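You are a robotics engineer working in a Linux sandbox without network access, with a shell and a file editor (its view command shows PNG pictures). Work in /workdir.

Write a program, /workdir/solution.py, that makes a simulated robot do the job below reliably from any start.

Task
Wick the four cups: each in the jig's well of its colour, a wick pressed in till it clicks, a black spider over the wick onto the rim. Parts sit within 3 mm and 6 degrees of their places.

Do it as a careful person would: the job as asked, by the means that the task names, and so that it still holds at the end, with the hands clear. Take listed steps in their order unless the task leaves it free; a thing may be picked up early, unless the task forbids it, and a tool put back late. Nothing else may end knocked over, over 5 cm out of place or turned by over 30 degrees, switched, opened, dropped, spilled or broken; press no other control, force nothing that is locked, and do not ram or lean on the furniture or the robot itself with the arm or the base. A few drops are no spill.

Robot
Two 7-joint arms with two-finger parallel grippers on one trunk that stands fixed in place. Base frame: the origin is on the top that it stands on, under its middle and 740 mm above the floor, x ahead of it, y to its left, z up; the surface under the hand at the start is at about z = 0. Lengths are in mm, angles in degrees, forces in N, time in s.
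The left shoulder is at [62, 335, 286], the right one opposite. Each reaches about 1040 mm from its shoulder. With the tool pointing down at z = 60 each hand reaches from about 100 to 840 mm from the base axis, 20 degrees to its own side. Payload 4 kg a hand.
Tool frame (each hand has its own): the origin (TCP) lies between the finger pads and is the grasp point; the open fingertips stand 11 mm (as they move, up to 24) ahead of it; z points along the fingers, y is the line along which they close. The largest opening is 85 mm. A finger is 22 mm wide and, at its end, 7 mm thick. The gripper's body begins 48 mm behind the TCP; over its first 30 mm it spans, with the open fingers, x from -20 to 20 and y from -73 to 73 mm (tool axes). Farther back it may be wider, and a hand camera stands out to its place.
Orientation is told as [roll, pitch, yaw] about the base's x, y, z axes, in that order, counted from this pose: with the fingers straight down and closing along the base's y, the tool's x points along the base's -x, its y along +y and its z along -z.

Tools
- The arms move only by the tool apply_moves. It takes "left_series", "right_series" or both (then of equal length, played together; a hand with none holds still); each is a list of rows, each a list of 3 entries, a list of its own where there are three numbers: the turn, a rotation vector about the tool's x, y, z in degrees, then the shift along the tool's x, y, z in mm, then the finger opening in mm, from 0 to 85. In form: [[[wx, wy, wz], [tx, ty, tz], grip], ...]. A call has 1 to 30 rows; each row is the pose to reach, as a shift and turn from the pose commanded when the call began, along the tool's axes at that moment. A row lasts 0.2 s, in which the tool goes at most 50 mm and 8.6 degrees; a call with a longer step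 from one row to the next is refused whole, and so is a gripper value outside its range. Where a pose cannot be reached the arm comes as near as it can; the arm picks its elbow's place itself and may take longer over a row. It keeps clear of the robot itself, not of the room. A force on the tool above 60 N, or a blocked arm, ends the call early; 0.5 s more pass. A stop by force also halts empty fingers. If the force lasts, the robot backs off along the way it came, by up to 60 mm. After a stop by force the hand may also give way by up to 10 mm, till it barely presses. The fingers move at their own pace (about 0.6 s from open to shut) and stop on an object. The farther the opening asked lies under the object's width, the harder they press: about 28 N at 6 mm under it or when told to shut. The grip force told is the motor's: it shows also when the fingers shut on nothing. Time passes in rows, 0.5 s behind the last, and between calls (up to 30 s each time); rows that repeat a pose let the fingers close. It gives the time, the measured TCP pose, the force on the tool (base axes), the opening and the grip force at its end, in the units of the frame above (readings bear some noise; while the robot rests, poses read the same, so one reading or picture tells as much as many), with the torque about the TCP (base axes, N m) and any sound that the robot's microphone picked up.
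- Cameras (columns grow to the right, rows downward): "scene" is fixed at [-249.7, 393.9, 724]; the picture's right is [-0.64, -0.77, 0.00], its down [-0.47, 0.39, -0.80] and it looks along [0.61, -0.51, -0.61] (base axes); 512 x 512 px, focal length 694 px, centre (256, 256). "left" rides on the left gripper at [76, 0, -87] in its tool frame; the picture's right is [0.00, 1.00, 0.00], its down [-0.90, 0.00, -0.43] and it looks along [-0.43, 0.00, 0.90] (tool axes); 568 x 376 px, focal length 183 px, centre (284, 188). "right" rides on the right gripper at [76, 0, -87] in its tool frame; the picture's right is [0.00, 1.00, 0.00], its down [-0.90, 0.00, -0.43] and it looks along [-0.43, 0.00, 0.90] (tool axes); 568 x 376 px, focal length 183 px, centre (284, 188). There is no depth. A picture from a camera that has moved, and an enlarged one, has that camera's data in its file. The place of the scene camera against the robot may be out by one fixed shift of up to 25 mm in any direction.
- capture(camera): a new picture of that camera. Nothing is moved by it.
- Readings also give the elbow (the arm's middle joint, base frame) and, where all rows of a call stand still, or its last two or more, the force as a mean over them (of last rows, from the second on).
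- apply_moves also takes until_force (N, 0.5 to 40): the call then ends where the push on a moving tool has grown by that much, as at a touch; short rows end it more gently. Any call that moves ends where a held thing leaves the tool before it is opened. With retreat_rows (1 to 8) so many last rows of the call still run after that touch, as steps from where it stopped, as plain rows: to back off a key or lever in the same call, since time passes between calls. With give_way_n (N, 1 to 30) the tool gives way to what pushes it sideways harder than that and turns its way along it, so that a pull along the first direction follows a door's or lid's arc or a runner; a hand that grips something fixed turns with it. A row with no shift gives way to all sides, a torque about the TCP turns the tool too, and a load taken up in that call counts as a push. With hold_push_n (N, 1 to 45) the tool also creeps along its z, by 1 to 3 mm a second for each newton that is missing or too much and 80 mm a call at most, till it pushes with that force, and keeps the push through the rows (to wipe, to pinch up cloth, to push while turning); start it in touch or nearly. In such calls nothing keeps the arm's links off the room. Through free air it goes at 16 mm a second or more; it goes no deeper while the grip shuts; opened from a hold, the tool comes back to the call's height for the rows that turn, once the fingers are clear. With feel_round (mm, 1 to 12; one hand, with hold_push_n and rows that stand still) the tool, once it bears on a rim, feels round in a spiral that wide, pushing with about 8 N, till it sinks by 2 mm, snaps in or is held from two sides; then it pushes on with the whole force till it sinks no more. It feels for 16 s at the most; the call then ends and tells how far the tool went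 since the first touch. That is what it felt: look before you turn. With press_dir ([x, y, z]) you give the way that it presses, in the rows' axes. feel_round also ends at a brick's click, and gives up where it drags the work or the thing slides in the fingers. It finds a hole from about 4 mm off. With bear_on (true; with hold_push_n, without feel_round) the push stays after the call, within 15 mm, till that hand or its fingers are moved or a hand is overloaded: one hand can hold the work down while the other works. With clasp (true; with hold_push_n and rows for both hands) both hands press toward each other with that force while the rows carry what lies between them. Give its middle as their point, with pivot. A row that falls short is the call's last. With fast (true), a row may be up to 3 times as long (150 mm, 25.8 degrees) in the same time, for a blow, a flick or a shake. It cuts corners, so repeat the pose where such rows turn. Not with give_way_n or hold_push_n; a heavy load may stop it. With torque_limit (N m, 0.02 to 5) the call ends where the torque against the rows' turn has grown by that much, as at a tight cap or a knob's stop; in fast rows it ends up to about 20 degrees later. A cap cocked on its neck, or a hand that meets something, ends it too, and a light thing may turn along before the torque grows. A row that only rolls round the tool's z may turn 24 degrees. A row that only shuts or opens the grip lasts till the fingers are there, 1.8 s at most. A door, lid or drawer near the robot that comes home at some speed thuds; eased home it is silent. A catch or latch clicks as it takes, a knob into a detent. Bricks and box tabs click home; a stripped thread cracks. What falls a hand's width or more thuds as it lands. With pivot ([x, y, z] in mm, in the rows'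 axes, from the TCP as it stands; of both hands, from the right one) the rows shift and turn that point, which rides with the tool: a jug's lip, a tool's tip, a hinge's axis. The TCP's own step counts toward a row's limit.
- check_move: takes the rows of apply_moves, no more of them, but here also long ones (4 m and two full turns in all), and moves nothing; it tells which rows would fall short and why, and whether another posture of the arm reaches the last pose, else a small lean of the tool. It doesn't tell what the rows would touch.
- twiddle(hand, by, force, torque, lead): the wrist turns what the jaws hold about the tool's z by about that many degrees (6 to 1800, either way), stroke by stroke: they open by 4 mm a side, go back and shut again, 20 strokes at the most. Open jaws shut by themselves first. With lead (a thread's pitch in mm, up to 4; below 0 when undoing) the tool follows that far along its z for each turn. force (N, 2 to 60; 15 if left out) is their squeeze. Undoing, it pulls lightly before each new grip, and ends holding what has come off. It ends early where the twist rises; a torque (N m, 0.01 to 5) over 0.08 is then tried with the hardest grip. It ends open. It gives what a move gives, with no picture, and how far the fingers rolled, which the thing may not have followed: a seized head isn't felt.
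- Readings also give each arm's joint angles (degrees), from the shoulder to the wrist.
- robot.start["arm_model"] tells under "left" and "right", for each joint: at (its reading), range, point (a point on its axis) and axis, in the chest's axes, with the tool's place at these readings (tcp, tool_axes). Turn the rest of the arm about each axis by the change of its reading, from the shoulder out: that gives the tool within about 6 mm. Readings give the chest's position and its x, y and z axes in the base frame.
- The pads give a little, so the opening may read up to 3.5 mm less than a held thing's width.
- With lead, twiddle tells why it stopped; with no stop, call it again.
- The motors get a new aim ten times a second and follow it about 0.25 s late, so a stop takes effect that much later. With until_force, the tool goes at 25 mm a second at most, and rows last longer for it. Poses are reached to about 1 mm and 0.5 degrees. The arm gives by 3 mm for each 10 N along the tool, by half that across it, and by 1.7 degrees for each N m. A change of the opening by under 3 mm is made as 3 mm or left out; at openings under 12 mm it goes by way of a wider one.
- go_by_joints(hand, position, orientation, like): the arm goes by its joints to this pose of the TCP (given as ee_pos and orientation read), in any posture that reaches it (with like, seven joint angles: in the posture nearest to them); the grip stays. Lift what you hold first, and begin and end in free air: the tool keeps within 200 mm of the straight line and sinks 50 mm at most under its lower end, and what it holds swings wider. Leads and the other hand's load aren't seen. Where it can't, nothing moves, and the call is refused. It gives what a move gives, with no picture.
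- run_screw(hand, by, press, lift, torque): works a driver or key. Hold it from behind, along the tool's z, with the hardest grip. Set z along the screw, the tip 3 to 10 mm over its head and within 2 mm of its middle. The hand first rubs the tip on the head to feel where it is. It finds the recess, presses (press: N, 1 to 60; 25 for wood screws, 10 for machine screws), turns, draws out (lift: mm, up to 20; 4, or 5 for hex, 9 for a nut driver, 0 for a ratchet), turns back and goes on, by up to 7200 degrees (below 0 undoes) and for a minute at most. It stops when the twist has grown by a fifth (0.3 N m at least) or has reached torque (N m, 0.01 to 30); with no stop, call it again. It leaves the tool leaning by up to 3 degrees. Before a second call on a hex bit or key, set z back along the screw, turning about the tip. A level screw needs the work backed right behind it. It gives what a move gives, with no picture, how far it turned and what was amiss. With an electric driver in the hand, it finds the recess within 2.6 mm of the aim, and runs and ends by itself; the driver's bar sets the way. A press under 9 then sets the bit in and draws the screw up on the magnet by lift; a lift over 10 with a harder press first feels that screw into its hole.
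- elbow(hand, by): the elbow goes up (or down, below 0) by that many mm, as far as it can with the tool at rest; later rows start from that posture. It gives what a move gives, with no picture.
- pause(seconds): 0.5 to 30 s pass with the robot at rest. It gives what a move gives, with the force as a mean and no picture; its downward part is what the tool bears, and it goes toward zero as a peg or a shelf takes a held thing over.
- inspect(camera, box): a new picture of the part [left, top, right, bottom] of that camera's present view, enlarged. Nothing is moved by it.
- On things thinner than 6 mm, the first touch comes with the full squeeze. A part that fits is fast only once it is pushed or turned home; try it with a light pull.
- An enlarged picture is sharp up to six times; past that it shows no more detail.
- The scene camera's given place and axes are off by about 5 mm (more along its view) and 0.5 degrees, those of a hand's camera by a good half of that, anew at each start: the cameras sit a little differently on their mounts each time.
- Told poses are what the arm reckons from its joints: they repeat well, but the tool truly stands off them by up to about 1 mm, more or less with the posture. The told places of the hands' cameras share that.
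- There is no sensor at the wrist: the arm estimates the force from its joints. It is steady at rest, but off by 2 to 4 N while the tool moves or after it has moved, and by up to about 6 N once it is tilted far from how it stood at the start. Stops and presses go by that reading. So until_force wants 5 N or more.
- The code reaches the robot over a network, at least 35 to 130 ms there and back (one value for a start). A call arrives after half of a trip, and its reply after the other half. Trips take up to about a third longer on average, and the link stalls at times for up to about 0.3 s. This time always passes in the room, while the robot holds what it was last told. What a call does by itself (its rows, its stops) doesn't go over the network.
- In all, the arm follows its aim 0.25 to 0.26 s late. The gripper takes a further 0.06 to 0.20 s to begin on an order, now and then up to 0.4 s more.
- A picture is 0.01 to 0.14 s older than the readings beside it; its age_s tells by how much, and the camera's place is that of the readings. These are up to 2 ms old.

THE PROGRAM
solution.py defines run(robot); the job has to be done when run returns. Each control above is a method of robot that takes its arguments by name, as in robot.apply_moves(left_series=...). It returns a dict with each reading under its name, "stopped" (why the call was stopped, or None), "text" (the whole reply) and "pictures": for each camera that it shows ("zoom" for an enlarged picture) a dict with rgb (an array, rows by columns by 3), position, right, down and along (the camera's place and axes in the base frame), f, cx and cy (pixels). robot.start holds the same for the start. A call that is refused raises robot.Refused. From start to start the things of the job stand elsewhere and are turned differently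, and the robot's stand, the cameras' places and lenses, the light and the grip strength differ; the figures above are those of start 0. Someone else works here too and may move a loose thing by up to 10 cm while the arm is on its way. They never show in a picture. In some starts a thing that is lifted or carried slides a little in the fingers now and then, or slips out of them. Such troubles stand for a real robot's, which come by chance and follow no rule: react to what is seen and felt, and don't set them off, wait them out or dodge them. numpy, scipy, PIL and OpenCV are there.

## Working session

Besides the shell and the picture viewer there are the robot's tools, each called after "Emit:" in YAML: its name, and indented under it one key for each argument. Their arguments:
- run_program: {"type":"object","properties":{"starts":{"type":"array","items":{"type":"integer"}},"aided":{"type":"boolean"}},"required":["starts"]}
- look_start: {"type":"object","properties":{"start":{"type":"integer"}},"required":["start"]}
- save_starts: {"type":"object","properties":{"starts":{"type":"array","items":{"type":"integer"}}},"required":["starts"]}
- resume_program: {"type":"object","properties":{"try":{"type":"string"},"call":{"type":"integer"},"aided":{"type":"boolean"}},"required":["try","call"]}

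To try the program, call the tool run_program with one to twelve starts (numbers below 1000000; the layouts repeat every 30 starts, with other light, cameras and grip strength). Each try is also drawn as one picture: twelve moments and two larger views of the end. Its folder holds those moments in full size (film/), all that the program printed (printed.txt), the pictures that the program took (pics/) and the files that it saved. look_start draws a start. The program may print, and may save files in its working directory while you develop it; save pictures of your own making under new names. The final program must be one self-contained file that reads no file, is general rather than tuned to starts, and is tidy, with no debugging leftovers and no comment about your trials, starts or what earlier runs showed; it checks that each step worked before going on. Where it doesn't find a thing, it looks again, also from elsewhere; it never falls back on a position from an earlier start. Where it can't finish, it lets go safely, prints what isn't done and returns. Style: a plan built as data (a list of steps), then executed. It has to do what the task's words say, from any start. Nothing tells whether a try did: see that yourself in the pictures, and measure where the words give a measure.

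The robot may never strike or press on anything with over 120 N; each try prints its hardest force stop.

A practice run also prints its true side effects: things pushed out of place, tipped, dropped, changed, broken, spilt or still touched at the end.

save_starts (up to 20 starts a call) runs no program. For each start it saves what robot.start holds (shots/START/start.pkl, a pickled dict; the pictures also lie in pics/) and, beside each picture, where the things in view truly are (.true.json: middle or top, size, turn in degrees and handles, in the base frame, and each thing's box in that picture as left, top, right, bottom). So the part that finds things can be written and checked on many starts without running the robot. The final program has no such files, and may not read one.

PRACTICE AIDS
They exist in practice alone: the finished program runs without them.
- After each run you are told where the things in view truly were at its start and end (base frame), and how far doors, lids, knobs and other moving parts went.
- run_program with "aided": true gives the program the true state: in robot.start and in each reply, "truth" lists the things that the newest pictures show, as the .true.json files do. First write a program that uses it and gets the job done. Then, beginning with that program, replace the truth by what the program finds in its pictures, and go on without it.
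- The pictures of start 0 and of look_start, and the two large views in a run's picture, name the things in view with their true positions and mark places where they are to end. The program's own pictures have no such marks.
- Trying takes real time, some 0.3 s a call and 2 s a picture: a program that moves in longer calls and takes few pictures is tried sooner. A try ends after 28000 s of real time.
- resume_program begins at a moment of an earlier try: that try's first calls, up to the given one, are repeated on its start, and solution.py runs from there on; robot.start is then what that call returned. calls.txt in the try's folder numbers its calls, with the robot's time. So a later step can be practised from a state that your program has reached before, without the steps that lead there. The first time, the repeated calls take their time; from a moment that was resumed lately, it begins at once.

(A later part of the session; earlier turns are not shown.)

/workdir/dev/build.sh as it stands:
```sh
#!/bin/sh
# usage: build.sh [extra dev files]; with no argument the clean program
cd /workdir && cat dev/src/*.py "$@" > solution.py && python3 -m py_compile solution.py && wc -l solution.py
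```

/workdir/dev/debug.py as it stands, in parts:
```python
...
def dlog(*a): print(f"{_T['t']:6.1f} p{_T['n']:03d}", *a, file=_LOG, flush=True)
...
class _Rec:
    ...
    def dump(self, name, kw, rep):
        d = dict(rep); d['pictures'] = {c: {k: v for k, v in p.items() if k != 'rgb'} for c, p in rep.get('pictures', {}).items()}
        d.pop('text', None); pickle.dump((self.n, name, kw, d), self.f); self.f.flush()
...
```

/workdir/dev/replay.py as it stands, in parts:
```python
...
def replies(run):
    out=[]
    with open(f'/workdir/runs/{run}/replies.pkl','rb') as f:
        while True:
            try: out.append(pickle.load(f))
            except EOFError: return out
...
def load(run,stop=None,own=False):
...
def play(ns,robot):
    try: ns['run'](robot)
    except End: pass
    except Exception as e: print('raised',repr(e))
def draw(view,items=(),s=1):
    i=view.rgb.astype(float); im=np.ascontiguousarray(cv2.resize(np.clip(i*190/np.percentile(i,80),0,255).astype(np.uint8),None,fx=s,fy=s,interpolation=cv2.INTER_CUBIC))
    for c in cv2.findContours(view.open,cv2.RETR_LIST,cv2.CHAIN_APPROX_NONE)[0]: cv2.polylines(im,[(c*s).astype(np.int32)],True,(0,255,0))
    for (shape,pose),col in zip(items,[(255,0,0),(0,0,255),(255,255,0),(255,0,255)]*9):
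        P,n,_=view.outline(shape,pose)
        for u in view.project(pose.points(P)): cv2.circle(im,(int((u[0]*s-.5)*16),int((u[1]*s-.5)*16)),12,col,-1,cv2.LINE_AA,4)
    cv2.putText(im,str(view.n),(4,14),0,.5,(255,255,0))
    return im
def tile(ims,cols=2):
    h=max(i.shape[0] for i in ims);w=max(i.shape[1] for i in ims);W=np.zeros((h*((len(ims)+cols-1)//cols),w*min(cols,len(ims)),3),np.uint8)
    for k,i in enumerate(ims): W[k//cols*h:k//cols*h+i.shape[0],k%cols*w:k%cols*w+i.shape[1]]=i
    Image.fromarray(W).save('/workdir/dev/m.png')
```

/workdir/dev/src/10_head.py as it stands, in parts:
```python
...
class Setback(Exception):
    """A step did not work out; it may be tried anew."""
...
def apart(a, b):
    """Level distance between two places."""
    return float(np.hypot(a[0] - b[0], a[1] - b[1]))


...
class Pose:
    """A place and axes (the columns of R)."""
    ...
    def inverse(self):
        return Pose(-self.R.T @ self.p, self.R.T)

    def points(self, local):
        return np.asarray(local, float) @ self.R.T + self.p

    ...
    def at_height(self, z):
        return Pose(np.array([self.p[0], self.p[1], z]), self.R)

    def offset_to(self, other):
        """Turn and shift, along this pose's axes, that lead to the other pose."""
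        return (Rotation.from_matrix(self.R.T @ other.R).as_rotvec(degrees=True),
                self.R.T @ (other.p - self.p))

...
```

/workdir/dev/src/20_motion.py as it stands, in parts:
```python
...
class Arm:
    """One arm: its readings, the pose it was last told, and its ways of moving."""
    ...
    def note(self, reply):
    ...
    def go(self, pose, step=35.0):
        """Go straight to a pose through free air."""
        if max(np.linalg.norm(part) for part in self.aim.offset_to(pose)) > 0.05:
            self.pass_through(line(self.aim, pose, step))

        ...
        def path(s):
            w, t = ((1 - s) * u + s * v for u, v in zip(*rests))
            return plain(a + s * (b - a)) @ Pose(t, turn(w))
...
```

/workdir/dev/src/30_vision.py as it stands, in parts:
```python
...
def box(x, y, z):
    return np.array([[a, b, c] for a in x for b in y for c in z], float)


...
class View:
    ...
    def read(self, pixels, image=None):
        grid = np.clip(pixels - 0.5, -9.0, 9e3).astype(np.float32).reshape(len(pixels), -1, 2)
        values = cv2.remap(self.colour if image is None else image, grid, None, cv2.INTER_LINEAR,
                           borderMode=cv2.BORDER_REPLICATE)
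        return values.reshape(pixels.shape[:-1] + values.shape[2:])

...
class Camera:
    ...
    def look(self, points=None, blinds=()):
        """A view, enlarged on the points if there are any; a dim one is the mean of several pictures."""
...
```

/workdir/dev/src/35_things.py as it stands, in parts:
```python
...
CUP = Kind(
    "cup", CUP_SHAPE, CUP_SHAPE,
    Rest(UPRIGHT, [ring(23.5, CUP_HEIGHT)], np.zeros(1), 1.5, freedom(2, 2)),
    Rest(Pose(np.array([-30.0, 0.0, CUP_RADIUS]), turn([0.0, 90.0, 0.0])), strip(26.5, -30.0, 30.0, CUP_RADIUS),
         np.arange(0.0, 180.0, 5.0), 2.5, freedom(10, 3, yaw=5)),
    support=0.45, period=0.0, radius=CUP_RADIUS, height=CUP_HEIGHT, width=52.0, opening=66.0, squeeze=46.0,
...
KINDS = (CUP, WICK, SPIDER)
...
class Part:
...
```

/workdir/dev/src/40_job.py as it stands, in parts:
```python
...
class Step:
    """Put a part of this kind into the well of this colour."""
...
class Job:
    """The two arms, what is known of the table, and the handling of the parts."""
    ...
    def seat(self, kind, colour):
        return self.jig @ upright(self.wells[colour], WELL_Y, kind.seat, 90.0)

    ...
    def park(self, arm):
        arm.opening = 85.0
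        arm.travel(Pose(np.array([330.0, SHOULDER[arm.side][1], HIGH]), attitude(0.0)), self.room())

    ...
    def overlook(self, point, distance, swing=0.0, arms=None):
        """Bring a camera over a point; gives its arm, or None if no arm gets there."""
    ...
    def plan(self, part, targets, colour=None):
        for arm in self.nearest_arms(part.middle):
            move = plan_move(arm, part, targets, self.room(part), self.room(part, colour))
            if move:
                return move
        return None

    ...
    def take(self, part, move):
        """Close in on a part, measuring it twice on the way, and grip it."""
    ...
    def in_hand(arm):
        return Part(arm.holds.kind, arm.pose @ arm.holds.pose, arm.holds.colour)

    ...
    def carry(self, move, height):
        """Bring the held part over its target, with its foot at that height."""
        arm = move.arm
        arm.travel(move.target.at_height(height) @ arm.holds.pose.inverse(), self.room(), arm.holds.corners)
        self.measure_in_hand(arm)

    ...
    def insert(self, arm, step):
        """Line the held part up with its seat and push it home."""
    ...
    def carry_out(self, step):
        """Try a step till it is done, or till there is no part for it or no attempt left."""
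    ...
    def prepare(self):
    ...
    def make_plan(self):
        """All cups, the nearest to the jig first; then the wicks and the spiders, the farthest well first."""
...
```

```bash
cd /workdir; cat > /tmp/b.py <<'E'
import sys;sys.path.insert(0,'/workdir/dev')
from replay import *
run=sys.argv[1]
ns,r=load(run,own=True)
J=ns['Job'];lg=J.let_go;sr=J.sits_right;st={}
def let_go(self,arm):
    if arm.holds.kind.name=='spider':
        t=arm.holds.pose.inverse();hd=(ns['bearing'](t.R[:,1])+90)%120;tilt=np.degrees(np.arctan2(-t.R[2,0],-t.R[2,2]))
        tip=t.points(ns['box']((-11,11),(-8,8),(24,)))[:,2].min()
        st['x']=f"{run[4:]:9s} hd{hd:4.0f} tilt{tilt:4.0f} w{arm.width:5.1f} tipz{tip:5.1f} F{arm.force} yawin{ns['wrap'](self.in_hand(arm).pose.yaw-self.jig.yaw-90,120):5.1f} foot{self.in_hand(arm).pose.p[2]:5.1f}"
    return lg(self,arm)
def sits(self,arm,step):
    rec=ns['recognise'];got=[]
    def r2(*a,**k): p=rec(*a,**k);got.append(p);return p
    ns['recognise']=r2;o=sr(self,arm,step);ns['recognise']=rec
    if 'x' in st:
        p=got[0];print(st.pop('x'),'->',None if p is None else f"{ns['wrap'](p.pose.yaw-self.jig.yaw-90,120):5.1f} z{p.pose.p[2]:.1f} lean{p.pose.lean:.1f}")
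    return o
J.let_go=let_go;J.sits_right=sits
play(ns,r)
E
ls -d runs/012_* | xargs -n1 basename | xargs -P2 -n1 sh -c 'OMP_NUM_THREADS=1 python3 /tmp/b.py $0 | grep -- "->" > /tmp/b_$0.txt'; cat /tmp/b_012*.txt | sort -k2.3n,2 -k3n | sed 's/hd */hd/' | sort -t d -k2n
```

```text
start104  hd0 tilt   5 w 16.1 tipz 12.3 F[-0.7 -0.7  2.6] yawin -0.1 foot 66.9 ->  -0.1 z67.8 lean0.1
start106  hd0 tilt  23 w 15.9 tipz 12.6 F[-0.8 -1.8  1.5] yawin  0.1 foot 67.4 ->   0.3 z66.7 lean0.6
start17   hd0 tilt   8 w 15.5 tipz 12.4 F[1.3 0.9 0. ] yawin  0.3 foot 67.3 ->  -9.8 z67.4 lean0.6
start26   hd0 tilt   5 w 16.1 tipz 11.9 F[-3.1 -1.7  0.8] yawin -0.1 foot 66.5 ->   0.2 z67.0 lean1.2
start17   hd8 tilt   0 w 14.8 tipz 12.0 F[0.3 1.9 0.5] yawin -0.1 foot 67.3 ->   0.0 z67.4 lean0.6
start17   hd15 tilt   4 w 15.1 tipz 12.6 F[1.7 0.1 1.8] yawin  0.1 foot 67.0 ->   5.8 z67.4 lean0.5
start17   hd15 tilt  -0 w 14.8 tipz 11.7 F[1.4 0.5 0.6] yawin  0.3 foot 66.8 ->   7.7 z67.2 lean0.6
start17   hd15 tilt  -0 w 14.8 tipz 12.3 F[0.9 1.3 1.1] yawin  0.1 foot 67.3 ->  -5.0 z67.5 lean0.2
start106  hd16 tilt   7 w 14.7 tipz 12.3 F[-0.1  0.3  1.5] yawin  0.2 foot 66.7 ->  -5.5 z66.3 lean0.5
start109  hd16 tilt   4 w 15.2 tipz 11.8 F[-0.1 -1.6 -0.4] yawin  0.3 foot 66.3 ->  -0.4 z67.4 lean0.2
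start3    hd16 tilt   7 w 15.3 tipz 12.1 F[-0.8 -2.8  5.8] yawin  0.1 foot 66.7 ->  -0.3 z67.9 lean0.8
start3    hd22 tilt   3 w 14.7 tipz 12.7 F[-0.3 -2.   1.2] yawin  0.3 foot 66.8 ->   0.4 z67.1 lean1.0
start104  hd23 tilt   3 w 14.8 tipz 10.4 F[-0.2 -0.2  1.8] yawin -0.2 foot 67.2 ->  -0.0 z67.4 lean0.6
start108  hd29 tilt  -0 w 15.1 tipz 13.2 F[0.  1.3 1.5] yawin -0.1 foot 66.4 ->   0.4 z67.3 lean0.2
start101  hd30 tilt   8 w 15.1 tipz 11.9 F[-0.6 -1.3  2.1] yawin -0.2 foot 66.9 ->   0.4 z67.6 lean0.5
start108  hd30 tilt   8 w 15.1 tipz 12.2 F[2.5 0.6 2.4] yawin  0.4 foot 66.8 ->   0.4 z67.1 lean0.3
start17   hd30 tilt   1 w 14.8 tipz 11.4 F[ 0.7  0.6 -0.3] yawin -0.1 foot 67.0 ->   7.4 z67.6 lean0.6
start3    hd30 tilt   4 w 15.3 tipz 12.1 F[ 0.5  0.3 -0.5] yawin  0.1 foot 66.2 ->   0.7 z66.4 lean0.6
start3    hd30 tilt  -0 w 15.3 tipz 12.7 F[-1.4  0.3 -0.1] yawin  0.3 foot 66.7 ->   1.2 z67.1 lean0.3
start17   hd31 tilt   8 w 15.1 tipz 12.4 F[0.4 0.3 0.6] yawin -0.1 foot 66.9 ->  -1.4 z67.1 lean0.5
start106  hd44 tilt  12 w 15.9 tipz 12.0 F[-2.4 -1.1  2.9] yawin -0.3 foot 66.5 ->  -0.4 z66.0 lean0.1
start109  hd45 tilt  12 w 15.8 tipz 12.6 F[ 1.4 -0.8  2. ] yawin -0.1 foot 66.5 ->  -0.2 z66.8 lean0.3
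start104  hd60 tilt  -1 w 15.1 tipz 11.6 F[-0.3  1.2  1.6] yawin -0.1 foot 66.7 ->   0.7 z66.8 lean0.3
start106  hd60 tilt   8 w 15.3 tipz 12.7 F[-0.5  0.4  1.3] yawin -0.2 foot 66.5 ->  -1.5 z66.7 lean0.1
start20   hd60 tilt  -0 w 15.2 tipz 11.8 F[ 1.  -0.7  1.3] yawin  0.2 foot 66.7 ->   0.6 z66.8 lean0.1
start29   hd60 tilt   4 w 15.6 tipz 11.9 F[-1.  -1.   1.2] yawin  0.1 foot 66.2 ->   0.4 z66.1 lean0.5
start20   hd66 tilt  19 w 14.7 tipz 12.9 F[ 1.1 -0.3  0.3] yawin -0.2 foot 66.9 ->   0.0 z67.2 lean0.3
start108  hd75 tilt   8 w 15.9 tipz 12.9 F[-0.7  0.2  1.9] yawin -0.1 foot 66.8 ->   0.4 z66.3 lean0.8
start109  hd75 tilt   4 w 15.8 tipz 11.7 F[-0.4  1.   1.1] yawin -0.2 foot 66.7 ->  -0.0 z66.9 lean0.3
start111  hd75 tilt  -0 w 16.0 tipz 12.5 F[-0.6  1.2  0.1] yawin  0.2 foot 66.6 ->   0.2 z67.7 lean0.2
start20   hd75 tilt  23 w 16.1 tipz 11.2 F[ 0.8 -1.   0.6] yawin  0.0 foot 67.3 ->   6.1 z67.1 lean0.2
start29   hd75 tilt   0 w 15.9 tipz 11.4 F[-1.3  0.3  0.4] yawin  0.0 foot 66.5 ->  -0.0 z66.4 lean0.6
start101  hd90 tilt   4 w 15.1 tipz 12.6 F[-3.  -0.7  2.9] yawin -0.1 foot 66.7 ->   0.7 z67.3 lean0.3
start104  hd90 tilt  12 w 14.8 tipz 12.2 F[-0.7  1.4  1.1] yawin  0.1 foot 67.1 ->  -7.5 z67.1 lean0.3
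start108  hd90 tilt  -0 w 15.1 tipz 11.9 F[ 1.7  0.9 -0.1] yawin  0.1 foot 66.5 ->  -0.5 z67.0 lean1.0
start29   hd90 tilt   8 w 15.2 tipz 12.2 F[-1.8 -0.3  1.1] yawin -0.1 foot 66.3 ->  -0.6 z66.4 lean0.5
start29   hd90 tilt  -0 w 15.2 tipz 12.1 F[-1.  -0.5  1.9] yawin -0.2 foot 66.3 ->  -1.2 z66.4 lean0.4
start109  hd91 tilt  16 w 15.2 tipz 11.5 F[0.  1.1 0.7] yawin -0.2 foot 66.7 ->  -0.2 z66.5 lean0.5
start111  hd91 tilt   0 w 14.8 tipz 11.5 F[-0.9  1.1  0.1] yawin -0.0 foot 66.9 ->  -6.8 z67.9 lean0.5
start111  hd91 tilt   9 w 14.8 tipz 11.9 F[-0.1  0.7  0. ] yawin -0.3 foot 67.0 ->  -5.5 z67.8 lean0.5
start20   hd91 tilt  12 w 15.2 tipz 11.7 F[ 2.1 -0.4  2.6] yawin  0.0 foot 67.2 ->  -0.2 z67.2 lean0.7
start26   hd91 tilt  16 w 15.2 tipz 11.5 F[-1.5 -1.4  1.3] yawin -0.0 foot 66.4 ->  -0.3 z66.8 lean0.5
start111  hd96 tilt  -1 w 14.8 tipz 12.1 F[-1.2  0.3  0.1] yawin -0.0 foot 67.1 ->  -0.8 z67.6 lean0.7
start111  hd97 tilt  -1 w 14.8 tipz 10.4 F[-1.1  1.4 -0.2] yawin -0.2 foot 66.9 ->  -1.0 z67.4 lean0.5
start20   hd97 tilt   9 w 14.7 tipz 11.6 F[ 0.7 -0.7  4.2] yawin -0.1 foot 66.9 ->   0.2 z66.7 lean0.7
start104  hd104 tilt  15 w 15.1 tipz 11.8 F[0.4 0.8 2.3] yawin  0.1 foot 67.4 ->   1.3 z66.8 lean0.9
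start101  hd105 tilt  16 w 15.1 tipz 11.2 F[-3.4  0.6  1.4] yawin  0.2 foot 67.1 ->   0.7 z66.7 lean0.6
start106  hd105 tilt  -0 w 15.9 tipz 12.2 F[-0.9 -0.2 -1.3] yawin  0.2 foot 67.2 ->   0.1 z67.5 lean0.4
start26   hd105 tilt   4 w 15.2 tipz 12.1 F[-2.3  0.2  0.8] yawin  0.1 foot 66.9 ->   0.2 z66.7 lean0.7
start26   hd105 tilt  16 w 15.2 tipz 11.3 F[-1.3 -0.1  0.7] yawin -0.2 foot 66.3 ->   0.4 z66.2 lean0.7
start111  hd115 tilt   8 w 16.0 tipz 10.7 F[0.1 0.  0. ] yawin  0.0 foot 67.2 ->   0.2 z67.3 lean1.0
start101  hd120 tilt  15 w 16.0 tipz 12.5 F[-3.1 -0.7  2.3] yawin -0.2 foot 67.3 ->  -0.3 z66.8 lean0.8
start17   hd120 tilt   0 w 15.8 tipz 11.5 F[ 0.5  1.3 -0.5] yawin -0.1 foot 67.8 ->  -0.1 z67.9 lean0.2
start17   hd120 tilt   0 w 15.8 tipz 12.1 F[-0.1  1.1  0. ] yawin  0.0 foot 67.4 ->  -0.2 z67.9 lean0.6
```

```bash
cd /workdir; python3 - <<'E'
import sys;sys.path.insert(0,'/workdir/dev')
from replay import *
L=replies('012_start17');c=open('runs/012_start17/calls.txt').read().split('\n')
print(len(L),len(c));print(c[500],L[501][:2],L[501][3]['time'])
E
grep -n "" runs/012_start17/dev.log | sed -n '/spider for the teal/,$p' | grep -E "plan|lower|!|aim_at|in hand|recover|sits" | cut -c1-150 | head -64
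```

```text
1032 1032
501 561.2 s pause (501, 'pause') 561.2
113: 597.1 p531 sits_right the spider for the teal well None seat [352.6 -60.9  67. ] yaw-81.4
114: 600.7 p534 sits_right the spider for the teal well None seat [352.6 -60.9  67. ] yaw-81.4
115: 605.7 p537 sits_right the spider for the teal well None seat [352.6 -60.9  67. ] yaw-81.4
116: 607.0 p538 recover r[314.7 -56.7 225.8] w85.3 missed [352.6 -60.9  67. ]
118: 613.8 p545 plan None
119: 613.8 p545 plan None
120: 613.8 p545 plan None
121: 615.9 p546 recover r[337.1 -75.8 246.5] w85.3 missed None
123: 618.7 p550 plan right to [352.6 -60.9  67. ] yaw158.6 polar[399.  43. 103.  -5.  -0.]
127: 640.5 p564 in hand shift [0.3 0.  0.2] turn [-0.3  0.3  7.7]
128: 641.8 p566 aim_at [353.1 -62.2  67. ] yaw-81.4
129: 650.4 p573 lower above 17.2 F[0.9 1.  1.8]
130: 653.0 p576 in hand shift [ 0.3 -0.1 -0.3] turn [-0.1  0.1  0.5]
131: 654.3 p578 aim_at [353.1 -62.2  67. ] yaw-81.4
132: 662.7 p585 lower above 17.5 F[0.9 1.  0.2]
133: 665.3 p588 in hand shift [ 0.1  0.3 -0.2] turn [-0.1  0.1  0.3]
134: 666.6 p590 aim_at [353.5 -62.4  67. ] yaw-81.4
135: 674.1 p596 lower above 17.6 F[ 1.5  1.5 -0.4]
136: 676.6 p599 in hand shift [-0.1 -0.2  0. ] turn [-0.1 -0.   0.8]
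137: 684.4 p603 lower above -0.3 F[0.2 0.6 1.1]
138: 687.8 p606 recover r[ 396.1 -155.7  155.3] w30.2 missed [ 396.7 -156.1   12.2]
140: 697.1 p616 plan right to [352.6 -60.9  67. ] yaw158.6 polar[490.  42. 105.  -4.  16.]
144: 726.3 p638 in hand shift [-0.4  0.4  0.3] turn [ 1.3 -0.7 -7.9]
145: 727.6 p640 aim_at [353.6 -62.4  67. ] yaw-81.4
146: 733.4 p644 lower above 18.6 F[-0.2  2.6 -0.2]
147: 736.0 p647 in hand shift [-0.8 -0.7  0.1] turn [ 0.3 -0.2  0.1]
148: 737.3 p649 aim_at [353. -62.  67.] yaw-81.4
149: 745.9 p656 lower above 18.5 F[1.1 1.9 0.7]
150: 748.4 p659 in hand shift [-0.8  0.3  0.7] turn [ 0.4 -0.1 -0.3]
151: 749.7 p661 aim_at [353.1 -62.4  67. ] yaw-81.4
152: 758.3 p668 lower above 18.1 F[0.4 2.3 0.6]
153: 760.8 p671 in hand shift [-0.4 -0.6  0.3] turn [ 0.8 -0.6  0. ]
154: 767.9 p675 lower above 0.2 F[2.4 1.5 1. ]
155: 771.6 p678 recover r[ 401.7 -154.2  155. ] w29.9 missed [ 397.  -157.    12.7]
157: 780.4 p688 plan right to [352.6 -60.9  67. ] yaw38.6 polar[490.  42. 105.  -4.  16.]
161: 797.6 p702 in hand shift [-0.   0.1  0.1] turn [ 0.3  0.5 -6.5]
162: 798.9 p704 aim_at [353.  -62.5  67. ] yaw-81.4
163: 807.4 p711 lower above 17.8 F[1.5 2.7 1.2]
164: 810.0 p714 in hand shift [ 0.4 -0.4 -0. ] turn [ 0.3  0.5 -0. ]
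165: 811.3 p716 aim_at [353.2 -62.3  67. ] yaw-81.4
166: 817.1 p720 lower above 17.7 F[1.2 0.7 1.5]
167: 819.6 p723 in hand shift [-0.8 -0.2  0.3] turn [-0.1  1.5 -0.3]
168: 820.9 p725 aim_at [353.1 -62.2  67. ] yaw-81.4
169: 829.3 p732 lower above 17.4 F[-0.2  2.7  0. ]
170: 831.9 p735 in hand shift [-1.1 -0.2  0.2] turn [-0.6  3.4 -0.5]
171: 839.4 p739 lower above -0.2 F[0.5 1.7 0.2]
172: 843.1 p742 recover r[ 399.4 -157.4  156.1] w29.9 missed [ 397.4 -158.9   12.4]
174: 852.2 p752 plan right to [275.5 -72.6  67. ] yaw38.6 polar[338.  51. 103.   3.  -0.]
175: 856.3 p756   ! measure the spider is no longer where it was
176: 856.3 p756   ! take the spider is no longer where it was
177: 858.7 p758 recover r[ 396.2 -159.5  155.5] w29.5 missed [ 396.8 -159.2   14.6]
179: 867.6 p768 plan right to [275.5 -72.6  67. ] yaw38.6 polar[361.  51. 104.   3.   4.]
183: 886.8 p785 in hand shift [ 0.8 -0.   0.6] turn [ 0.  -0.1 -0.2]
184: 888.1 p787 aim_at [274.8 -72.9  67. ] yaw-81.4
185: 896.2 p793 lower above -0.0 F[1.7 0.1 1.8]
186: 900.0 p797 sits_right the spider for the orange well None seat [275.5 -72.6  67. ] yaw-81.4
187: 903.4 p800 sits_right the spider for the orange well None seat [275.5 -72.6  67. ] yaw-81.4
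188: 908.2 p803 sits_right the spider for the orange well None seat [275.5 -72.6  67. ] yaw-81.4
189: 909.5 p804 recover r[237.7 -73.4 226.3] w85.3 missed [275.5 -72.6  67. ]
191: 916.5 p811 plan right to [275.5 -72.6  67. ] yaw-81.4 polar[338.  51. 103.   3.   0.]
195: 934.5 p828 in hand shift [ 0.3  0.  -0.2] turn [-0.3 -0.4 -0. ]
196: 935.8 p830 aim_at [274.7 -73.   67. ] yaw-81.4
197: 943.8 p836 lower above -0.2 F[1.4 0.5 0.6]
198: 947.5 p840 sits_right the spider for the orange well None seat [275.5 -72.6  67. ] yaw-81.4
```

```bash
cd /workdir; cat > dev/snap.py <<'E'
"""snap.py run call test.py : builds a solution that restores the job's state after that call and runs test(job)."""
import sys,base64,subprocess;sys.path.insert(0,'/workdir/dev')
from replay import *
run,call=sys.argv[1],int(sys.argv[2])
cache=f'/workdir/runs/{run}/state{call}.pkl'
if not os.path.exists(cache):
    ns,r=load(run,stop=call,own=True);play(ns,r);j=ns['JOB']
    P=lambda p:None if p is None else (p.p.tolist(),p.R.tolist())
    T=lambda p:None if p is None else (p.kind.name,P(p.pose),p.colour,p.support)
    st=dict(jig=P(j.jig),leaflet=P(j.leaflet),boards=[b.tolist() for b in j.boards],wells=j.wells,loose=[T(p) for p in j.loose],
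        seated=[(s.kind.name,s.colour,T(p)) for s,p in j.seated.items()],missed=None if j.missed_at is None else list(map(float,j.missed_at)),busy=j.busy.side,
        arms={s:(P(a.camera.mount),a.opening,T(a.holds),P(a.aim)) for s,a in j.arms.items()})
    pickle.dump(st,open(cache,'wb'))
open('/workdir/dev/restore.py','w').write(f'''
import base64
_ST = pickle.loads(base64.b64decode({base64.b64encode(open(cache,'rb').read())!r}))
def restore(robot):
    j = Job(robot); s = _ST; K = {{k.name: k for k in KINDS}}
    P = lambda p: None if p is None else Pose(np.array(p[0]), np.array(p[1]))
    T = lambda t: None if t is None else Part(K[t[0]], P(t[1]), t[2], t[3])
    j.jig, j.leaflet, j.boards, j.wells = P(s['jig']), P(s['leaflet']), [np.array(b) for b in s['boards']], s['wells']
    j.loose = [T(t) for t in s['loose']]; j.seated = {{Step(K[k], c): T(t) for k, c, t in s['seated']}}
    j.missed_at = None if s['missed'] is None else np.array(s['missed']); j.busy = j.arms[s['busy']]
    for side, (m, o, h, a) in s['arms'].items():
        arm = j.arms[side]; arm.camera.mount, arm.opening, arm.holds, arm.aim = P(m), o, T(h), P(a)
    return j
def _run(robot): test(restore(robot), robot)
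''')
subprocess.run(['/workdir/dev/build.sh','dev/debug.py','dev/restore.py',sys.argv[3]])
E
cat > /tmp/c.py <<'E'
import sys;sys.path.insert(0,'/workdir/dev')
from replay import *
ns,r=load('012_start17',stop=578,own=True);play(ns,r);V=ns['VIEWS'];print(list(V));j=ns['JOB'];arm=j.busy
h=j.in_hand(arm);Step=ns['Step']
cup=j.seated[Step(ns['CUP'],'teal')];w=j.seated[Step(ns['WICK'],'teal')]
print(cup.pose.p,cup.pose.lean,w.pose.p,w.pose.lean,w.pose.points([0,0,92]))
tile([draw(V[564],[(h.kind.shape,h.pose)]),draw(V[566],[(cup.kind.shape,cup.pose),(w.kind.shape,w.pose)]),draw(V[576],[(h.kind.shape,h.pose)]),draw(V[578],[(cup.kind.shape,cup.pose),(w.kind.shape,w.pose)])])
for n,nm,k,rep in r.log[566:575]: print(n,nm,rep['right_ee_pos'],rep['right_force'],rep['right_width'],str(rep['stopped'])[:40])
E
python3 /tmp/c.py
```

```text
With the spider for the teal well: the spider does not sit right.
With the spider for the teal well: no hand can get at the spider.
[470, 478, 483, 485, 495, 498, 500, 502, 506, 514, 520, 522, 531, 534, 537, 541, 543, 545, 550, 554, 559, 564, 566, 576, 578]
[352.4 -61.5  14.6] 0.11559243499773335 [353.7 -62.   19. ] 0.46739042537840436 [353.1 -62.5 111. ]Traceback (most recent call last):
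  File "/tmp/c.py", line 8, in <module>
    for n,nm,k,rep in r.log[566:575]: print(n,nm,rep['right_ee_pos'],rep['right_force'],rep['right_width'],str(rep['stopped'])[:40])
                                                 ~~~^^^^^^^^^^^^^^^^
KeyError: 'right_ee_pos'
```

View /workdir/dev/m.png

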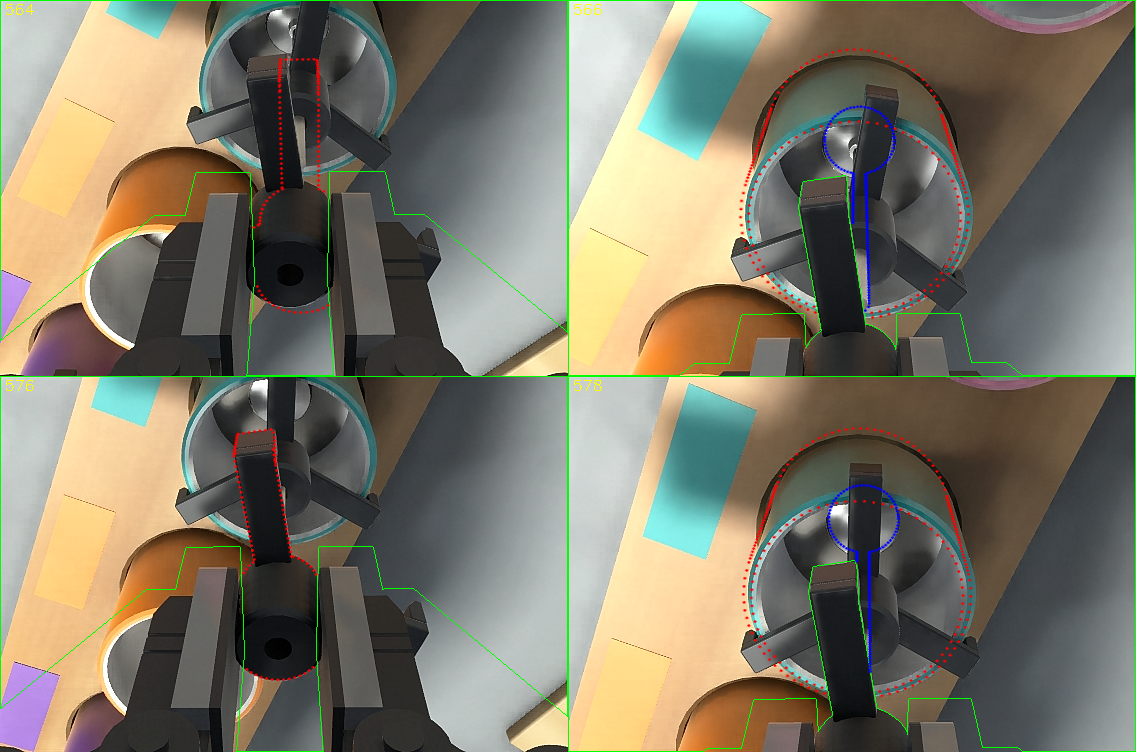

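```bash
cd /workdir; sed -n '93,140p' runs/012_start105/dev.log | cut -c1-200; cat > /tmp/c.py <<'E'
import sys;sys.path.insert(0,'/workdir/dev')
from replay import *
ns,r=load('012_start105',stop=289,own=True);play(ns,r);V=ns['VIEWS'];print(list(V));j=ns['JOB'];arm=j.busy
h=j.in_hand(arm)
ims=[draw(V[283],[]),draw(V[289],[(h.kind.shape,h.pose)])]
for n,nm,k,rep in r.log[283:298]: print(n,nm,rep.get('right_ee_pos'),rep.get('right_force'),rep.get('right_width'),str(rep['stopped'])[:40])
ns,r=load('012_start105',stop=336,own=True);play(ns,r);V=ns['VIEWS'];print(list(V))
k=[n for n in V if n>297][0]
ims+=[draw(V[k],[(p.kind.shape,p.pose) for p in ns['JOB'].loose])]
tile(ims)
E
python3 /tmp/c.py
```

```text
 506.5 p467 sits_right the wick for the orange well  wick@[233.5 -36.4  19. ] yaw-0 lean0.1 s0.85 seat [233.8 -36.7  19. ] yaw-0.0
 510.5 p471 scan [226.   2.] (False, 0.0) []
 536.9 p504 scan [226.   2.] (True, 70.0) [ wick@[347.6  88.    8.6] yaw-106 lean95.2 s0.80]
 536.9 p504 plan None
 536.9 p504 plan None
 538.4 p505 recover r[242.2 -14.2 247.5] w85.2 missed None
 546.5 p509 scan [360. 132.] (False, 0.0) []
 573.0 p542 scan [360. 132.] (True, 70.0) [ wick@[346.2  86.3   8.9] yaw-106 lean95.2 s0.85]
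 573.0 p542 plan None
 573.0 p542 plan None
 574.5 p543 recover l[343.2 120.7 246.3] w85.2 missed None
 580.4 p548 scan [359. 130.] (False, 0.0) []
 606.4 p581 scan [359. 130.] (True, 70.0) [ wick@[346.7  88.2   9.9] yaw-106 lean95.2 s0.82]
 606.4 p581 plan None
 606.4 p581 plan left to [ 519.  -515.2    0. ] yaw-45.0 polar[704. -68.  47.  23. -56.]
 611.2 p585 measure  wick@[345.8  84.4   8.6] yaw-107 lean94.8 s0.82
 616.8 p590 measure  wick@[345.9  84.3   9.4] yaw-107 lean95.3 s0.82
 618.1 p591 take l[358.9 131.5  25.7] w2.8
 639.6 p597   ! recover the left hand: out of reach
 641.5 p599   ! recover the left hand: out of reach
 642.9 p600     heard thud
 648.9 p601 END cpu 41
With the wick for the pink well: the wick does not sit in the fingers as it should.
[167, 174, 180, 182, 192, 194, 204, 206, 216, 220, 222, 226, 234, 245, 247, 257, 262, 264, 266, 268, 270, 272, 276, 283, 289]
283 inspect None None None None
284 apply_moves [219.6, -216.3, 96.0] [0.1, 2.5, -1.0] 2.8 None
285 apply_moves [219.5, -216.7, 119.0] [0.3, 2.0, -0.2] 4.3 None
286 apply_moves [235.1, 121.2, 174.8] [1.8, 0.3, 1.5] 3.1 None
287 apply_moves [235.2, 121.2, 175.3] [1.6, 0.9, 1.7] 3.1 None
288 pause [235.2, 121.2, 175.3] [1.9, 0.9, 1.8] 3.1 None
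289 inspect None None None None
290 pause [235.2, 121.2, 175.3] [1.9, 1.0, 1.7] 3.1 None
291 apply_moves [235.3, 121.4, 176.1] [1.3, 1.8, 1.7] 3.1 None
292 apply_moves [356.5, 113.6, 118.6] [-0.9, 0.4, 0.6] 2.8 None
293 apply_moves [356.3, 114.2, 110.2] [-1.2, 1.0, 0.9] 2.8 stopped in row 4 (right hand): the force
294 apply_moves [356.5, 114.1, 109.1] [-1.0, 0.8, 0.4] 2.8 stopped in row 3 (right hand): the force
295 apply_moves [356.4, 114.4, 108.8] [0.5, 1.6, 0.1] 3.1 stopped in row 3 (right hand): the force
296 apply_moves [355.5, 113.7, 108.4] [0.3, 1.8, 0.4] 23.9 None
297 apply_moves [355.5, 113.9, 174.1] [0.3, 1.9, -1.7] 23.9 None
With the wick for the pink well: the wick does not sit in the fingers as it should.
With the wick for the pink well: no hand can get at the wick.
[266, 268, 270, 272, 276, 283, 289, 301, 303, 305, 307, 309, 311, 313, 315, 317, 319, 321, 323, 325, 327, 329, 331, 333, 335]
```

View /workdir/dev/m.png

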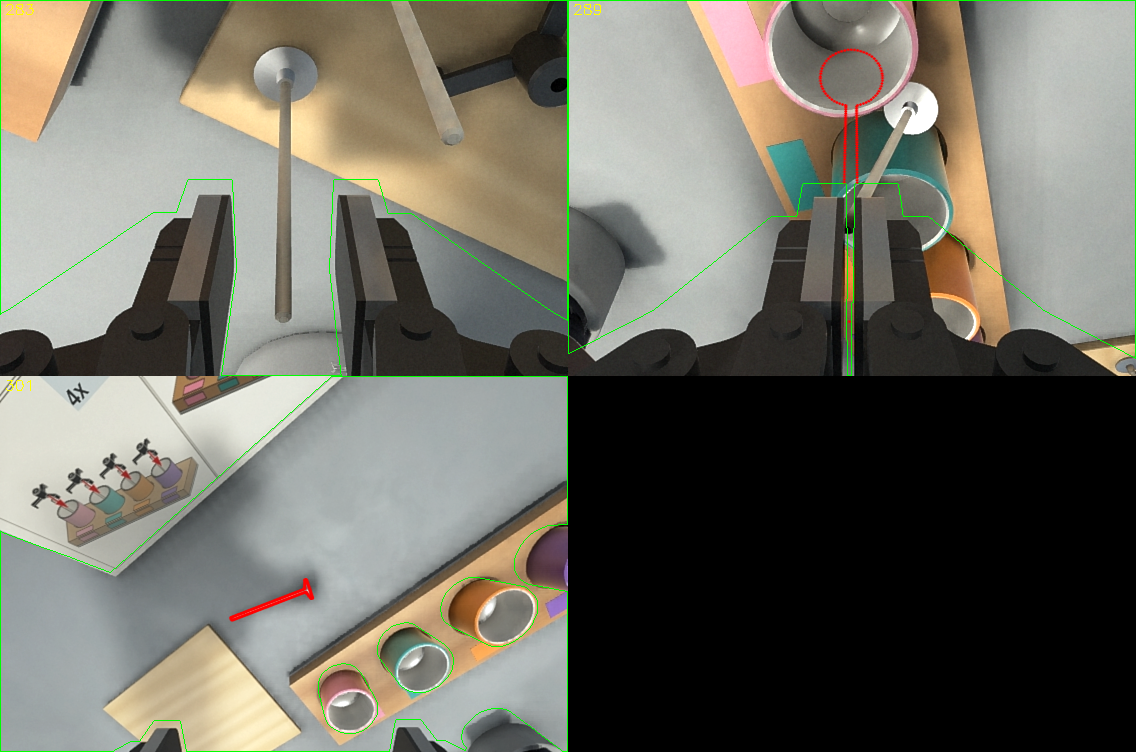

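```bash
cd /workdir; cat > dev/drop.py <<'E'


# ---- dev: let parts go on the way, to see how they come to rest
import random
_pt = Arm.pass_through
_DROP = {'on': False}
def _drop_through(self, poses):
    if not (_DROP['on'] and self.holds and len(poses) > 5):
        return _pt(self, poses)
    _DROP['on'] = False
    k = random.randrange(1, len(poses))
    first = max(0, k - 25)
    if first: _pt(self, poses[:first])
    part = poses[first:k + 3]
    rows = [[w.tolist(), t.tolist(), self.opening if i + first < k else self.holds.kind.width + 12] for i, (w, t) in enumerate(self.aim.offset_to(p) for p in part)]
    self.opening = self.holds.kind.width + 12
    self.note(self.robot.apply_moves(**{f"{self.side}_series": rows})); self.aim = part[-1]
    dlog('DROP', self.holds.kind.name, k, 'of', len(poses), (poses[k] @ self.holds.pose).p)
    raise Setback("dropped for a test")
Arm.pass_through = _drop_through
E
cat > dev/t_drop.py <<'E'
def _run(robot):
    job = Job(robot); job.prepare(); plan = job.make_plan()
    random.seed(int(job.jig.p[0] * 1000))
    for step in plan:
        if step.kind is CUP:
            job.carry_out(step); continue
        try:
            c = [p for p in job.loose if p.kind is step.kind]
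            part = min(c, key=lambda p: apart(p.middle, job.jig.p))
            move = job.plan(part, [job.seat(step.kind, step.colour)], step.colour)
            job.take(part, move); _DROP['on'] = True
            job.carry(move, step.kind.hover)
        except (Setback, ValueError, AttributeError) as e:
            arm = job.busy; arm.holds = None; arm.go(arm.aim.at_height(220.0))
    job.overlook(job.jig.p + [0, -120, 0], 330.0); job.busy.camera.look(box((100, 500), (job.jig.p[1] - 350, job.jig.p[1] + 130), (0,)))
    job.park(job.busy)
E
dev/build.sh dev/debug.py dev/drop.py dev/t_drop.py
```

```text
1547 solution.py
```

Emit:
run_program:
  starts: [0,2,8,11,20,23]

```text
start 0: the program ran to its end; ended at 431 s after 381 calls; force stops 0; side effects: none; picture: runs/013_start0/film.png
truly, at the start (base frame, mm): wicking jig middle [280.0, -82.0, 16.0], turned -141.0 degrees; candle cup middle [306.0, 191.0, 38.0], turned -77.0 degrees; wick spider middle [294.0, -336.0, 20.0], turned -90.0 degrees; candle cup middle [372.0, 296.0, 38.0], turned -77.0 degrees; wick spider middle [294.0, -418.0, 20.0], turned -90.0 degrees; candle cup middle [286.0, 277.0, 38.0], turned -77.0 degrees; wick spider middle [386.0, -336.0, 20.0], turned -90.0 degrees; candle cup middle [392.0, 211.0, 38.0], turned -77.0 degrees; wick spider middle [394.0, -413.0, 20.0], turned -132.0 degrees; stiff wick middle [268.0, -267.0, 54.0], turned -90.0 degrees; stiff wick middle [316.0, -267.0, 54.0], turned -90.0 degrees; stiff wick middle [364.0, -267.0, 54.0], turned -90.0 degrees; stiff wick middle [412.0, -267.0, 54.0], turned -90.0 degrees; wicking leaflet middle [586.0, -54.0, 133.0], turned -84.0 degrees; wick board middle [340.0, -352.0, 4.0], turned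 -90.0 degrees; cup board middle [339.0, 244.0, 4.0], turned -77.0 degrees
truly, at the end (base frame, mm): wicking jig middle [280.0, -82.0, 16.0], turned -141.0 degrees; candle cup middle [375.0, -14.0, 44.0], turned 116.0 degrees; wick spider middle [375.0, -234.0, 15.0], turned -66.0 degrees; candle cup middle [316.0, -64.0, 44.0], turned -174.0 degrees; wick spider middle [319.0, -205.0, 12.0], turned 103.0 degrees; candle cup middle [254.0, -113.0, 44.0], turned -158.0 degrees; wick spider middle [314.0, -284.0, 20.0], turned -104.0 degrees; candle cup middle [194.0, -163.0, 44.0], turned -142.0 degrees; wick spider middle [353.0, -268.0, 23.0], turned -79.0 degrees; stiff wick middle [352.0, -143.0, 46.0], turned -84.0 degrees; stiff wick middle [332.0, -145.0, 46.0], turned -70.0 degrees; stiff wick middle [243.0, -103.0, 64.0], turned -93.0 degrees; stiff wick middle [331.0, -136.0, 22.0], turned -23.0 degrees; wick board middle [340.0, -352.0, 4.0], turned -90.0 degrees; cup board middle [339.0, 244.0, 4.0], turned -77.0 degrees

start 2: the program ran to its end; ended at 448 s after 399 calls; force stops 0; side effects: none; picture: runs/013_start2/film.png
truly, at the start (base frame, mm): wicking jig middle [256.0, 130.0, 16.0], turned -14.0 degrees; candle cup middle [240.0, 363.0, 38.0], turned -100.0 degrees; wick spider middle [265.0, -190.0, 20.0], turned 21.0 degrees; candle cup middle [342.0, 434.0, 38.0], turned -100.0 degrees; wick spider middle [244.0, -268.0, 20.0], turned -90.0 degrees; candle cup middle [255.0, 449.0, 38.0], turned -100.0 degrees; wick spider middle [336.0, -186.0, 20.0], turned -90.0 degrees; candle cup middle [327.0, 348.0, 38.0], turned -100.0 degrees; wick spider middle [336.0, -268.0, 20.0], turned -90.0 degrees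; stiff wick middle [218.0, -117.0, 54.0], turned -90.0 degrees; stiff wick middle [266.0, -117.0, 54.0], turned -90.0 degrees; stiff wick middle [314.0, -117.0, 54.0], turned -90.0 degrees; stiff wick middle [362.0, -117.0, 54.0], turned -90.0 degrees; wicking leaflet middle [543.0, 105.0, 133.0], turned -92.0 degrees; cup board middle [291.0, 398.0, 4.0], turned -100.0 degrees; wick board middle [290.0, -202.0, 4.0], turned -90.0 degrees
truly, at the end (base frame, mm): wicking jig middle [256.0, 130.0, 16.0], turned -14.0 degrees; candle cup middle [145.0, 166.0, 44.0], turned 171.0 degrees; wick spider middle [214.0, 144.0, 79.0], turned 116.0 degrees; candle cup middle [220.0, 147.0, 44.0], turned -159.0 degrees; wick spider middle [309.0, -147.0, 20.0], turned -65.0 degrees; candle cup middle [296.0, 128.0, 44.0], turned -174.0 degrees; wick spider middle [182.0, 148.0, 47.0], turned -97.0 degrees; candle cup middle [371.0, 109.0, 44.0], turned -144.0 degrees; wick spider middle [380.0, 96.0, 79.0], turned -18.0 degrees; stiff wick middle [313.0, 8.0, 6.0], turned -69.0 degrees; stiff wick middle [258.0, -5.0, 6.0], turned -155.0 degrees; stiff wick middle [316.0, -6.0, 7.0], turned 167.0 degrees; stiff wick middle [371.0, 109.0, 66.0], turned -60.0 degrees; cup board middle [291.0, 398.0, 4.0], turned -100.0 degrees; wick board middle [290.0, -202.0, 4.0], turned -90.0 degrees; wicking leaflet middle [543.0, 105.0, 133.0], turned -92.0 degrees

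start 8: the program ran to its end; ended at 437 s after 382 calls; force stops 0; side effects: none; picture: runs/013_start8/film.png
truly, at the start (base frame, mm): wicking jig middle [275.0, 3.0, 16.0], turned -90.0 degrees; candle cup middle [292.0, 256.0, 38.0], turned -85.0 degrees; wick spider middle [294.0, -286.0, 20.0], turned -90.0 degrees; candle cup middle [373.0, 351.0, 38.0], turned -85.0 degrees; wick spider middle [313.0, -366.0, 20.0], turned -96.0 degrees; candle cup middle [286.0, 344.0, 38.0], turned -85.0 degrees; wick spider middle [386.0, -286.0, 20.0], turned -90.0 degrees; candle cup middle [380.0, 263.0, 38.0], turned -85.0 degrees; wick spider middle [386.0, -368.0, 20.0], turned -90.0 degrees; stiff wick middle [268.0, -217.0, 54.0], turned -90.0 degrees; stiff wick middle [316.0, -217.0, 54.0], turned -90.0 degrees; stiff wick middle [364.0, -217.0, 54.0], turned -90.0 degrees; stiff wick middle [412.0, -217.0, 54.0], turned -90.0 degrees; wicking leaflet middle [602.0, -7.0, 133.0], turned -85.0 degrees; wick board middle [340.0, -302.0, 4.0], turned -90.0 degrees; cup board middle [333.0, 304.0, 4.0], turned -85.0 degrees
truly, at the end (base frame, mm): wicking jig middle [275.0, 3.0, 16.0], turned -90.0 degrees; candle cup middle [283.0, 120.0, 44.0], turned -119.0 degrees; wick spider middle [351.0, -59.0, 19.0], turned -79.0 degrees; candle cup middle [283.0, 42.0, 44.0], turned -145.0 degrees; wick spider middle [389.0, -149.0, 19.0], turned -173.0 degrees; candle cup middle [283.0, -37.0, 44.0], turned -145.0 degrees; wick spider middle [292.0, 34.0, 81.0], turned -85.0 degrees; candle cup middle [283.0, -114.0, 44.0], turned -130.0 degrees; wick spider middle [324.0, -204.0, 20.0], turned -50.0 degrees; stiff wick middle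 [246.0, 59.0, 37.0], turned -60.0 degrees; stiff wick middle [311.0, -27.0, 38.0], turned 39.0 degrees; stiff wick middle [356.0, -131.0, 6.0], turned 163.0 degrees; stiff wick middle [421.0, -161.0, 10.0], turned 12.0 degrees; wick board middle [340.0, -302.0, 4.0], turned -90.0 degrees; cup board middle [333.0, 303.0, 4.0], turned -86.0 degrees

start 11: the program ran to its end; ended at 438 s after 403 calls; force stops 0; side effects: none; picture: runs/013_start11/film.png
truly, at the start (base frame, mm): wicking jig middle [247.0, -7.0, 16.0], turned 141.0 degrees; candle cup middle [250.0, 246.0, 38.0], turned -87.0 degrees; wick spider middle [240.0, -278.0, 20.0], turned -91.0 degrees; candle cup middle [332.0, 339.0, 38.0], turned -87.0 degrees; wick spider middle [239.0, -360.0, 20.0], turned -91.0 degrees; candle cup middle [245.0, 334.0, 38.0], turned -87.0 degrees; wick spider middle [346.0, -283.0, 20.0], turned 49.0 degrees; candle cup middle [338.0, 251.0, 38.0], turned -87.0 degrees; wick spider middle [331.0, -361.0, 20.0], turned -91.0 degrees; stiff wick middle [214.0, -209.0, 54.0], turned -91.0 degrees; stiff wick middle [262.0, -210.0, 54.0], turned -91.0 degrees; stiff wick middle [310.0, -210.0, 54.0], turned -91.0 degrees; stiff wick middle [358.0, -211.0, 54.0], turned -91.0 degrees; wicking leaflet middle [560.0, 16.0, 133.0], turned -90.0 degrees; wick board middle [285.0, -295.0, 4.0], turned -91.0 degrees; cup board middle [291.0, 292.0, 4.0], turned -87.0 degrees
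truly, at the end (base frame, mm): wicking jig middle [247.0, -7.0, 16.0], turned 141.0 degrees; candle cup middle [333.0, -87.0, 44.0], turned -110.0 degrees; wick spider middle [254.0, -257.0, 20.0], turned -84.0 degrees; candle cup middle [273.0, -38.0, 44.0], turned -135.0 degrees; wick spider middle [303.0, -289.0, 20.0], turned -44.0 degrees; candle cup middle [212.0, 11.0, 44.0], turned -155.0 degrees; wick spider middle [222.0, -151.0, 12.0], turned 90.0 degrees; candle cup middle [151.0, 61.0, 44.0], turned -138.0 degrees; wick spider middle [358.0, -289.0, 20.0], turned -97.0 degrees; stiff wick middle [201.0, -124.0, 6.0], turned -24.0 degrees; stiff wick middle [208.0, 26.0, 64.0], turned -180.0 degrees; stiff wick middle [238.0, -85.0, 22.0], turned -90.0 degrees; stiff wick middle [320.0, -200.0, 10.0], turned -34.0 degrees; cup board middle [291.0, 292.0, 4.0], turned -87.0 degrees; wick board middle [285.0, -295.0, 4.0], turned -91.0 degrees
With the cup for the purple well: the left hand: stopped in row 9 (left hand): the held thing left the tool; the commanded pose is now the measured one.

start 20: the program ran to its end; ended at 473 s after 393 calls; force stops 0; side effects: none; picture: runs/013_start20/film.png
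truly, at the start (base frame, mm): wicking jig middle [175.0, -47.0, 16.0], turned -90.0 degrees; candle cup middle [184.0, 193.0, 38.0], turned -95.0 degrees; wick spider middle [191.0, -334.0, 20.0], turned -95.0 degrees; candle cup middle [280.0, 272.0, 38.0], turned -95.0 degrees; wick spider middle [184.0, -415.0, 20.0], turned -95.0 degrees; candle cup middle [193.0, 280.0, 38.0], turned -95.0 degrees; wick spider middle [283.0, -341.0, 20.0], turned -95.0 degrees; candle cup middle [272.0, 184.0, 38.0], turned -95.0 degrees; wick spider middle [276.0, -423.0, 20.0], turned -95.0 degrees; stiff wick middle [171.0, -263.0, 54.0], turned -95.0 degrees; stiff wick middle [219.0, -267.0, 54.0], turned -95.0 degrees; stiff wick middle [267.0, -271.0, 54.0], turned -95.0 degrees; stiff wick middle [315.0, -275.0, 54.0], turned -95.0 degrees; wicking leaflet middle [491.0, -41.0, 133.0], turned -98.0 degrees; cup board middle [232.0, 232.0, 4.0], turned -95.0 degrees; wick board middle [236.0, -354.0, 4.0], turned -95.0 degrees
truly, at the end (base frame, mm): wicking jig middle [175.0, -47.0, 16.0], turned -90.0 degrees; candle cup middle [183.0, 70.0, 44.0], turned -111.0 degrees; wick spider middle [199.0, -326.0, 20.0], turned -68.0 degrees; candle cup middle [183.0, -8.0, 44.0], turned -155.0 degrees; wick spider middle [261.0, -207.0, 12.0], turned -9.0 degrees; candle cup middle [183.0, -87.0, 44.0], turned -154.0 degrees; wick spider middle [180.0, -4.0, 79.0], turned 26.0 degrees; candle cup middle [183.0, -165.0, 44.0], turned -140.0 degrees; wick spider middle [285.0, -328.0, 20.0], turned -59.0 degrees; stiff wick middle [217.0, -201.0, 78.0], turned -83.0 degrees; stiff wick middle [212.0, -50.0, 78.0], turned -50.0 degrees; stiff wick middle [264.0, -141.0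, 6.0], turned 3.0 degrees; stiff wick middle [295.0, -135.0, 7.0], turned -54.0 degrees; wick board middle [236.0, -354.0, 4.0], turned -95.0 degrees; cup board middle [232.0, 232.0, 4.0], turned -95.0 degrees; wicking leaflet middle [491.0, -41.0, 133.0], turned -98.0 degrees

start 23: the program ran to its end; ended at 463 s after 376 calls; force stops 0; side effects: none; picture: runs/013_start23/film.png
truly, at the start (base frame, mm): wicking jig middle [298.0, -108.0, 16.0], turned 75.0 degrees; candle cup middle [299.0, 143.0, 38.0], turned -80.0 degrees; wick spider middle [294.0, -386.0, 20.0], turned -90.0 degrees; candle cup middle [370.0, 245.0, 38.0], turned -80.0 degrees; wick spider middle [294.0, -468.0, 20.0], turned -90.0 degrees; candle cup middle [284.0, 229.0, 38.0], turned -80.0 degrees; wick spider middle [371.0, -382.0, 20.0], turned -42.0 degrees; candle cup middle [386.0, 158.0, 38.0], turned -80.0 degrees; wick spider middle [386.0, -468.0, 20.0], turned -90.0 degrees; stiff wick middle [268.0, -317.0, 54.0], turned -90.0 degrees; stiff wick middle [316.0, -317.0, 54.0], turned -90.0 degrees; stiff wick middle [364.0, -317.0, 54.0], turned -90.0 degrees; stiff wick middle [412.0, -317.0, 54.0], turned -90.0 degrees; wicking leaflet middle [594.0, -83.0, 133.0], turned -97.0 degrees; wick board middle [340.0, -402.0, 4.0], turned -90.0 degrees; cup board middle [335.0, 194.0, 4.0], turned -80.0 degrees
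truly, at the end (base frame, mm): wicking jig middle [298.0, -108.0, 16.0], turned 75.0 degrees; candle cup middle [260.0, -220.0, 44.0], turned -110.0 degrees; wick spider middle [387.0, -156.0, 12.0], turned -78.0 degrees; candle cup middle [280.0, -144.0, 44.0], turned -125.0 degrees; wick spider middle [319.0, -181.0, 44.0], turned -44.0 degrees; candle cup middle [300.0, -68.0, 44.0], turned -111.0 degrees; wick spider middle [382.0, -128.0, 12.0], turned 65.0 degrees; candle cup middle [321.0, 8.0, 44.0], turned -96.0 degrees; wick spider middle [366.0, -363.0, 20.0], turned -68.0 degrees; stiff wick middle [317.0, -132.0, 78.0], turned -55.0 degrees; stiff wick middle [411.0, -107.0, 6.0], turned -113.0 degrees; stiff wick middle [321.0, -151.0, 35.0], turned -137.0 degrees; stiff wick middle [328.0, -243.0, 46.0], turned -73.0 degrees; wick board middle [340.0, -402.0, 4.0], turned -90.0 degrees; cup board middle [335.0, 194.0, 4.0], turned -80.0 degrees; wicking leaflet middle [594.0, -83.0, 133.0], turned -97.0 degrees
```

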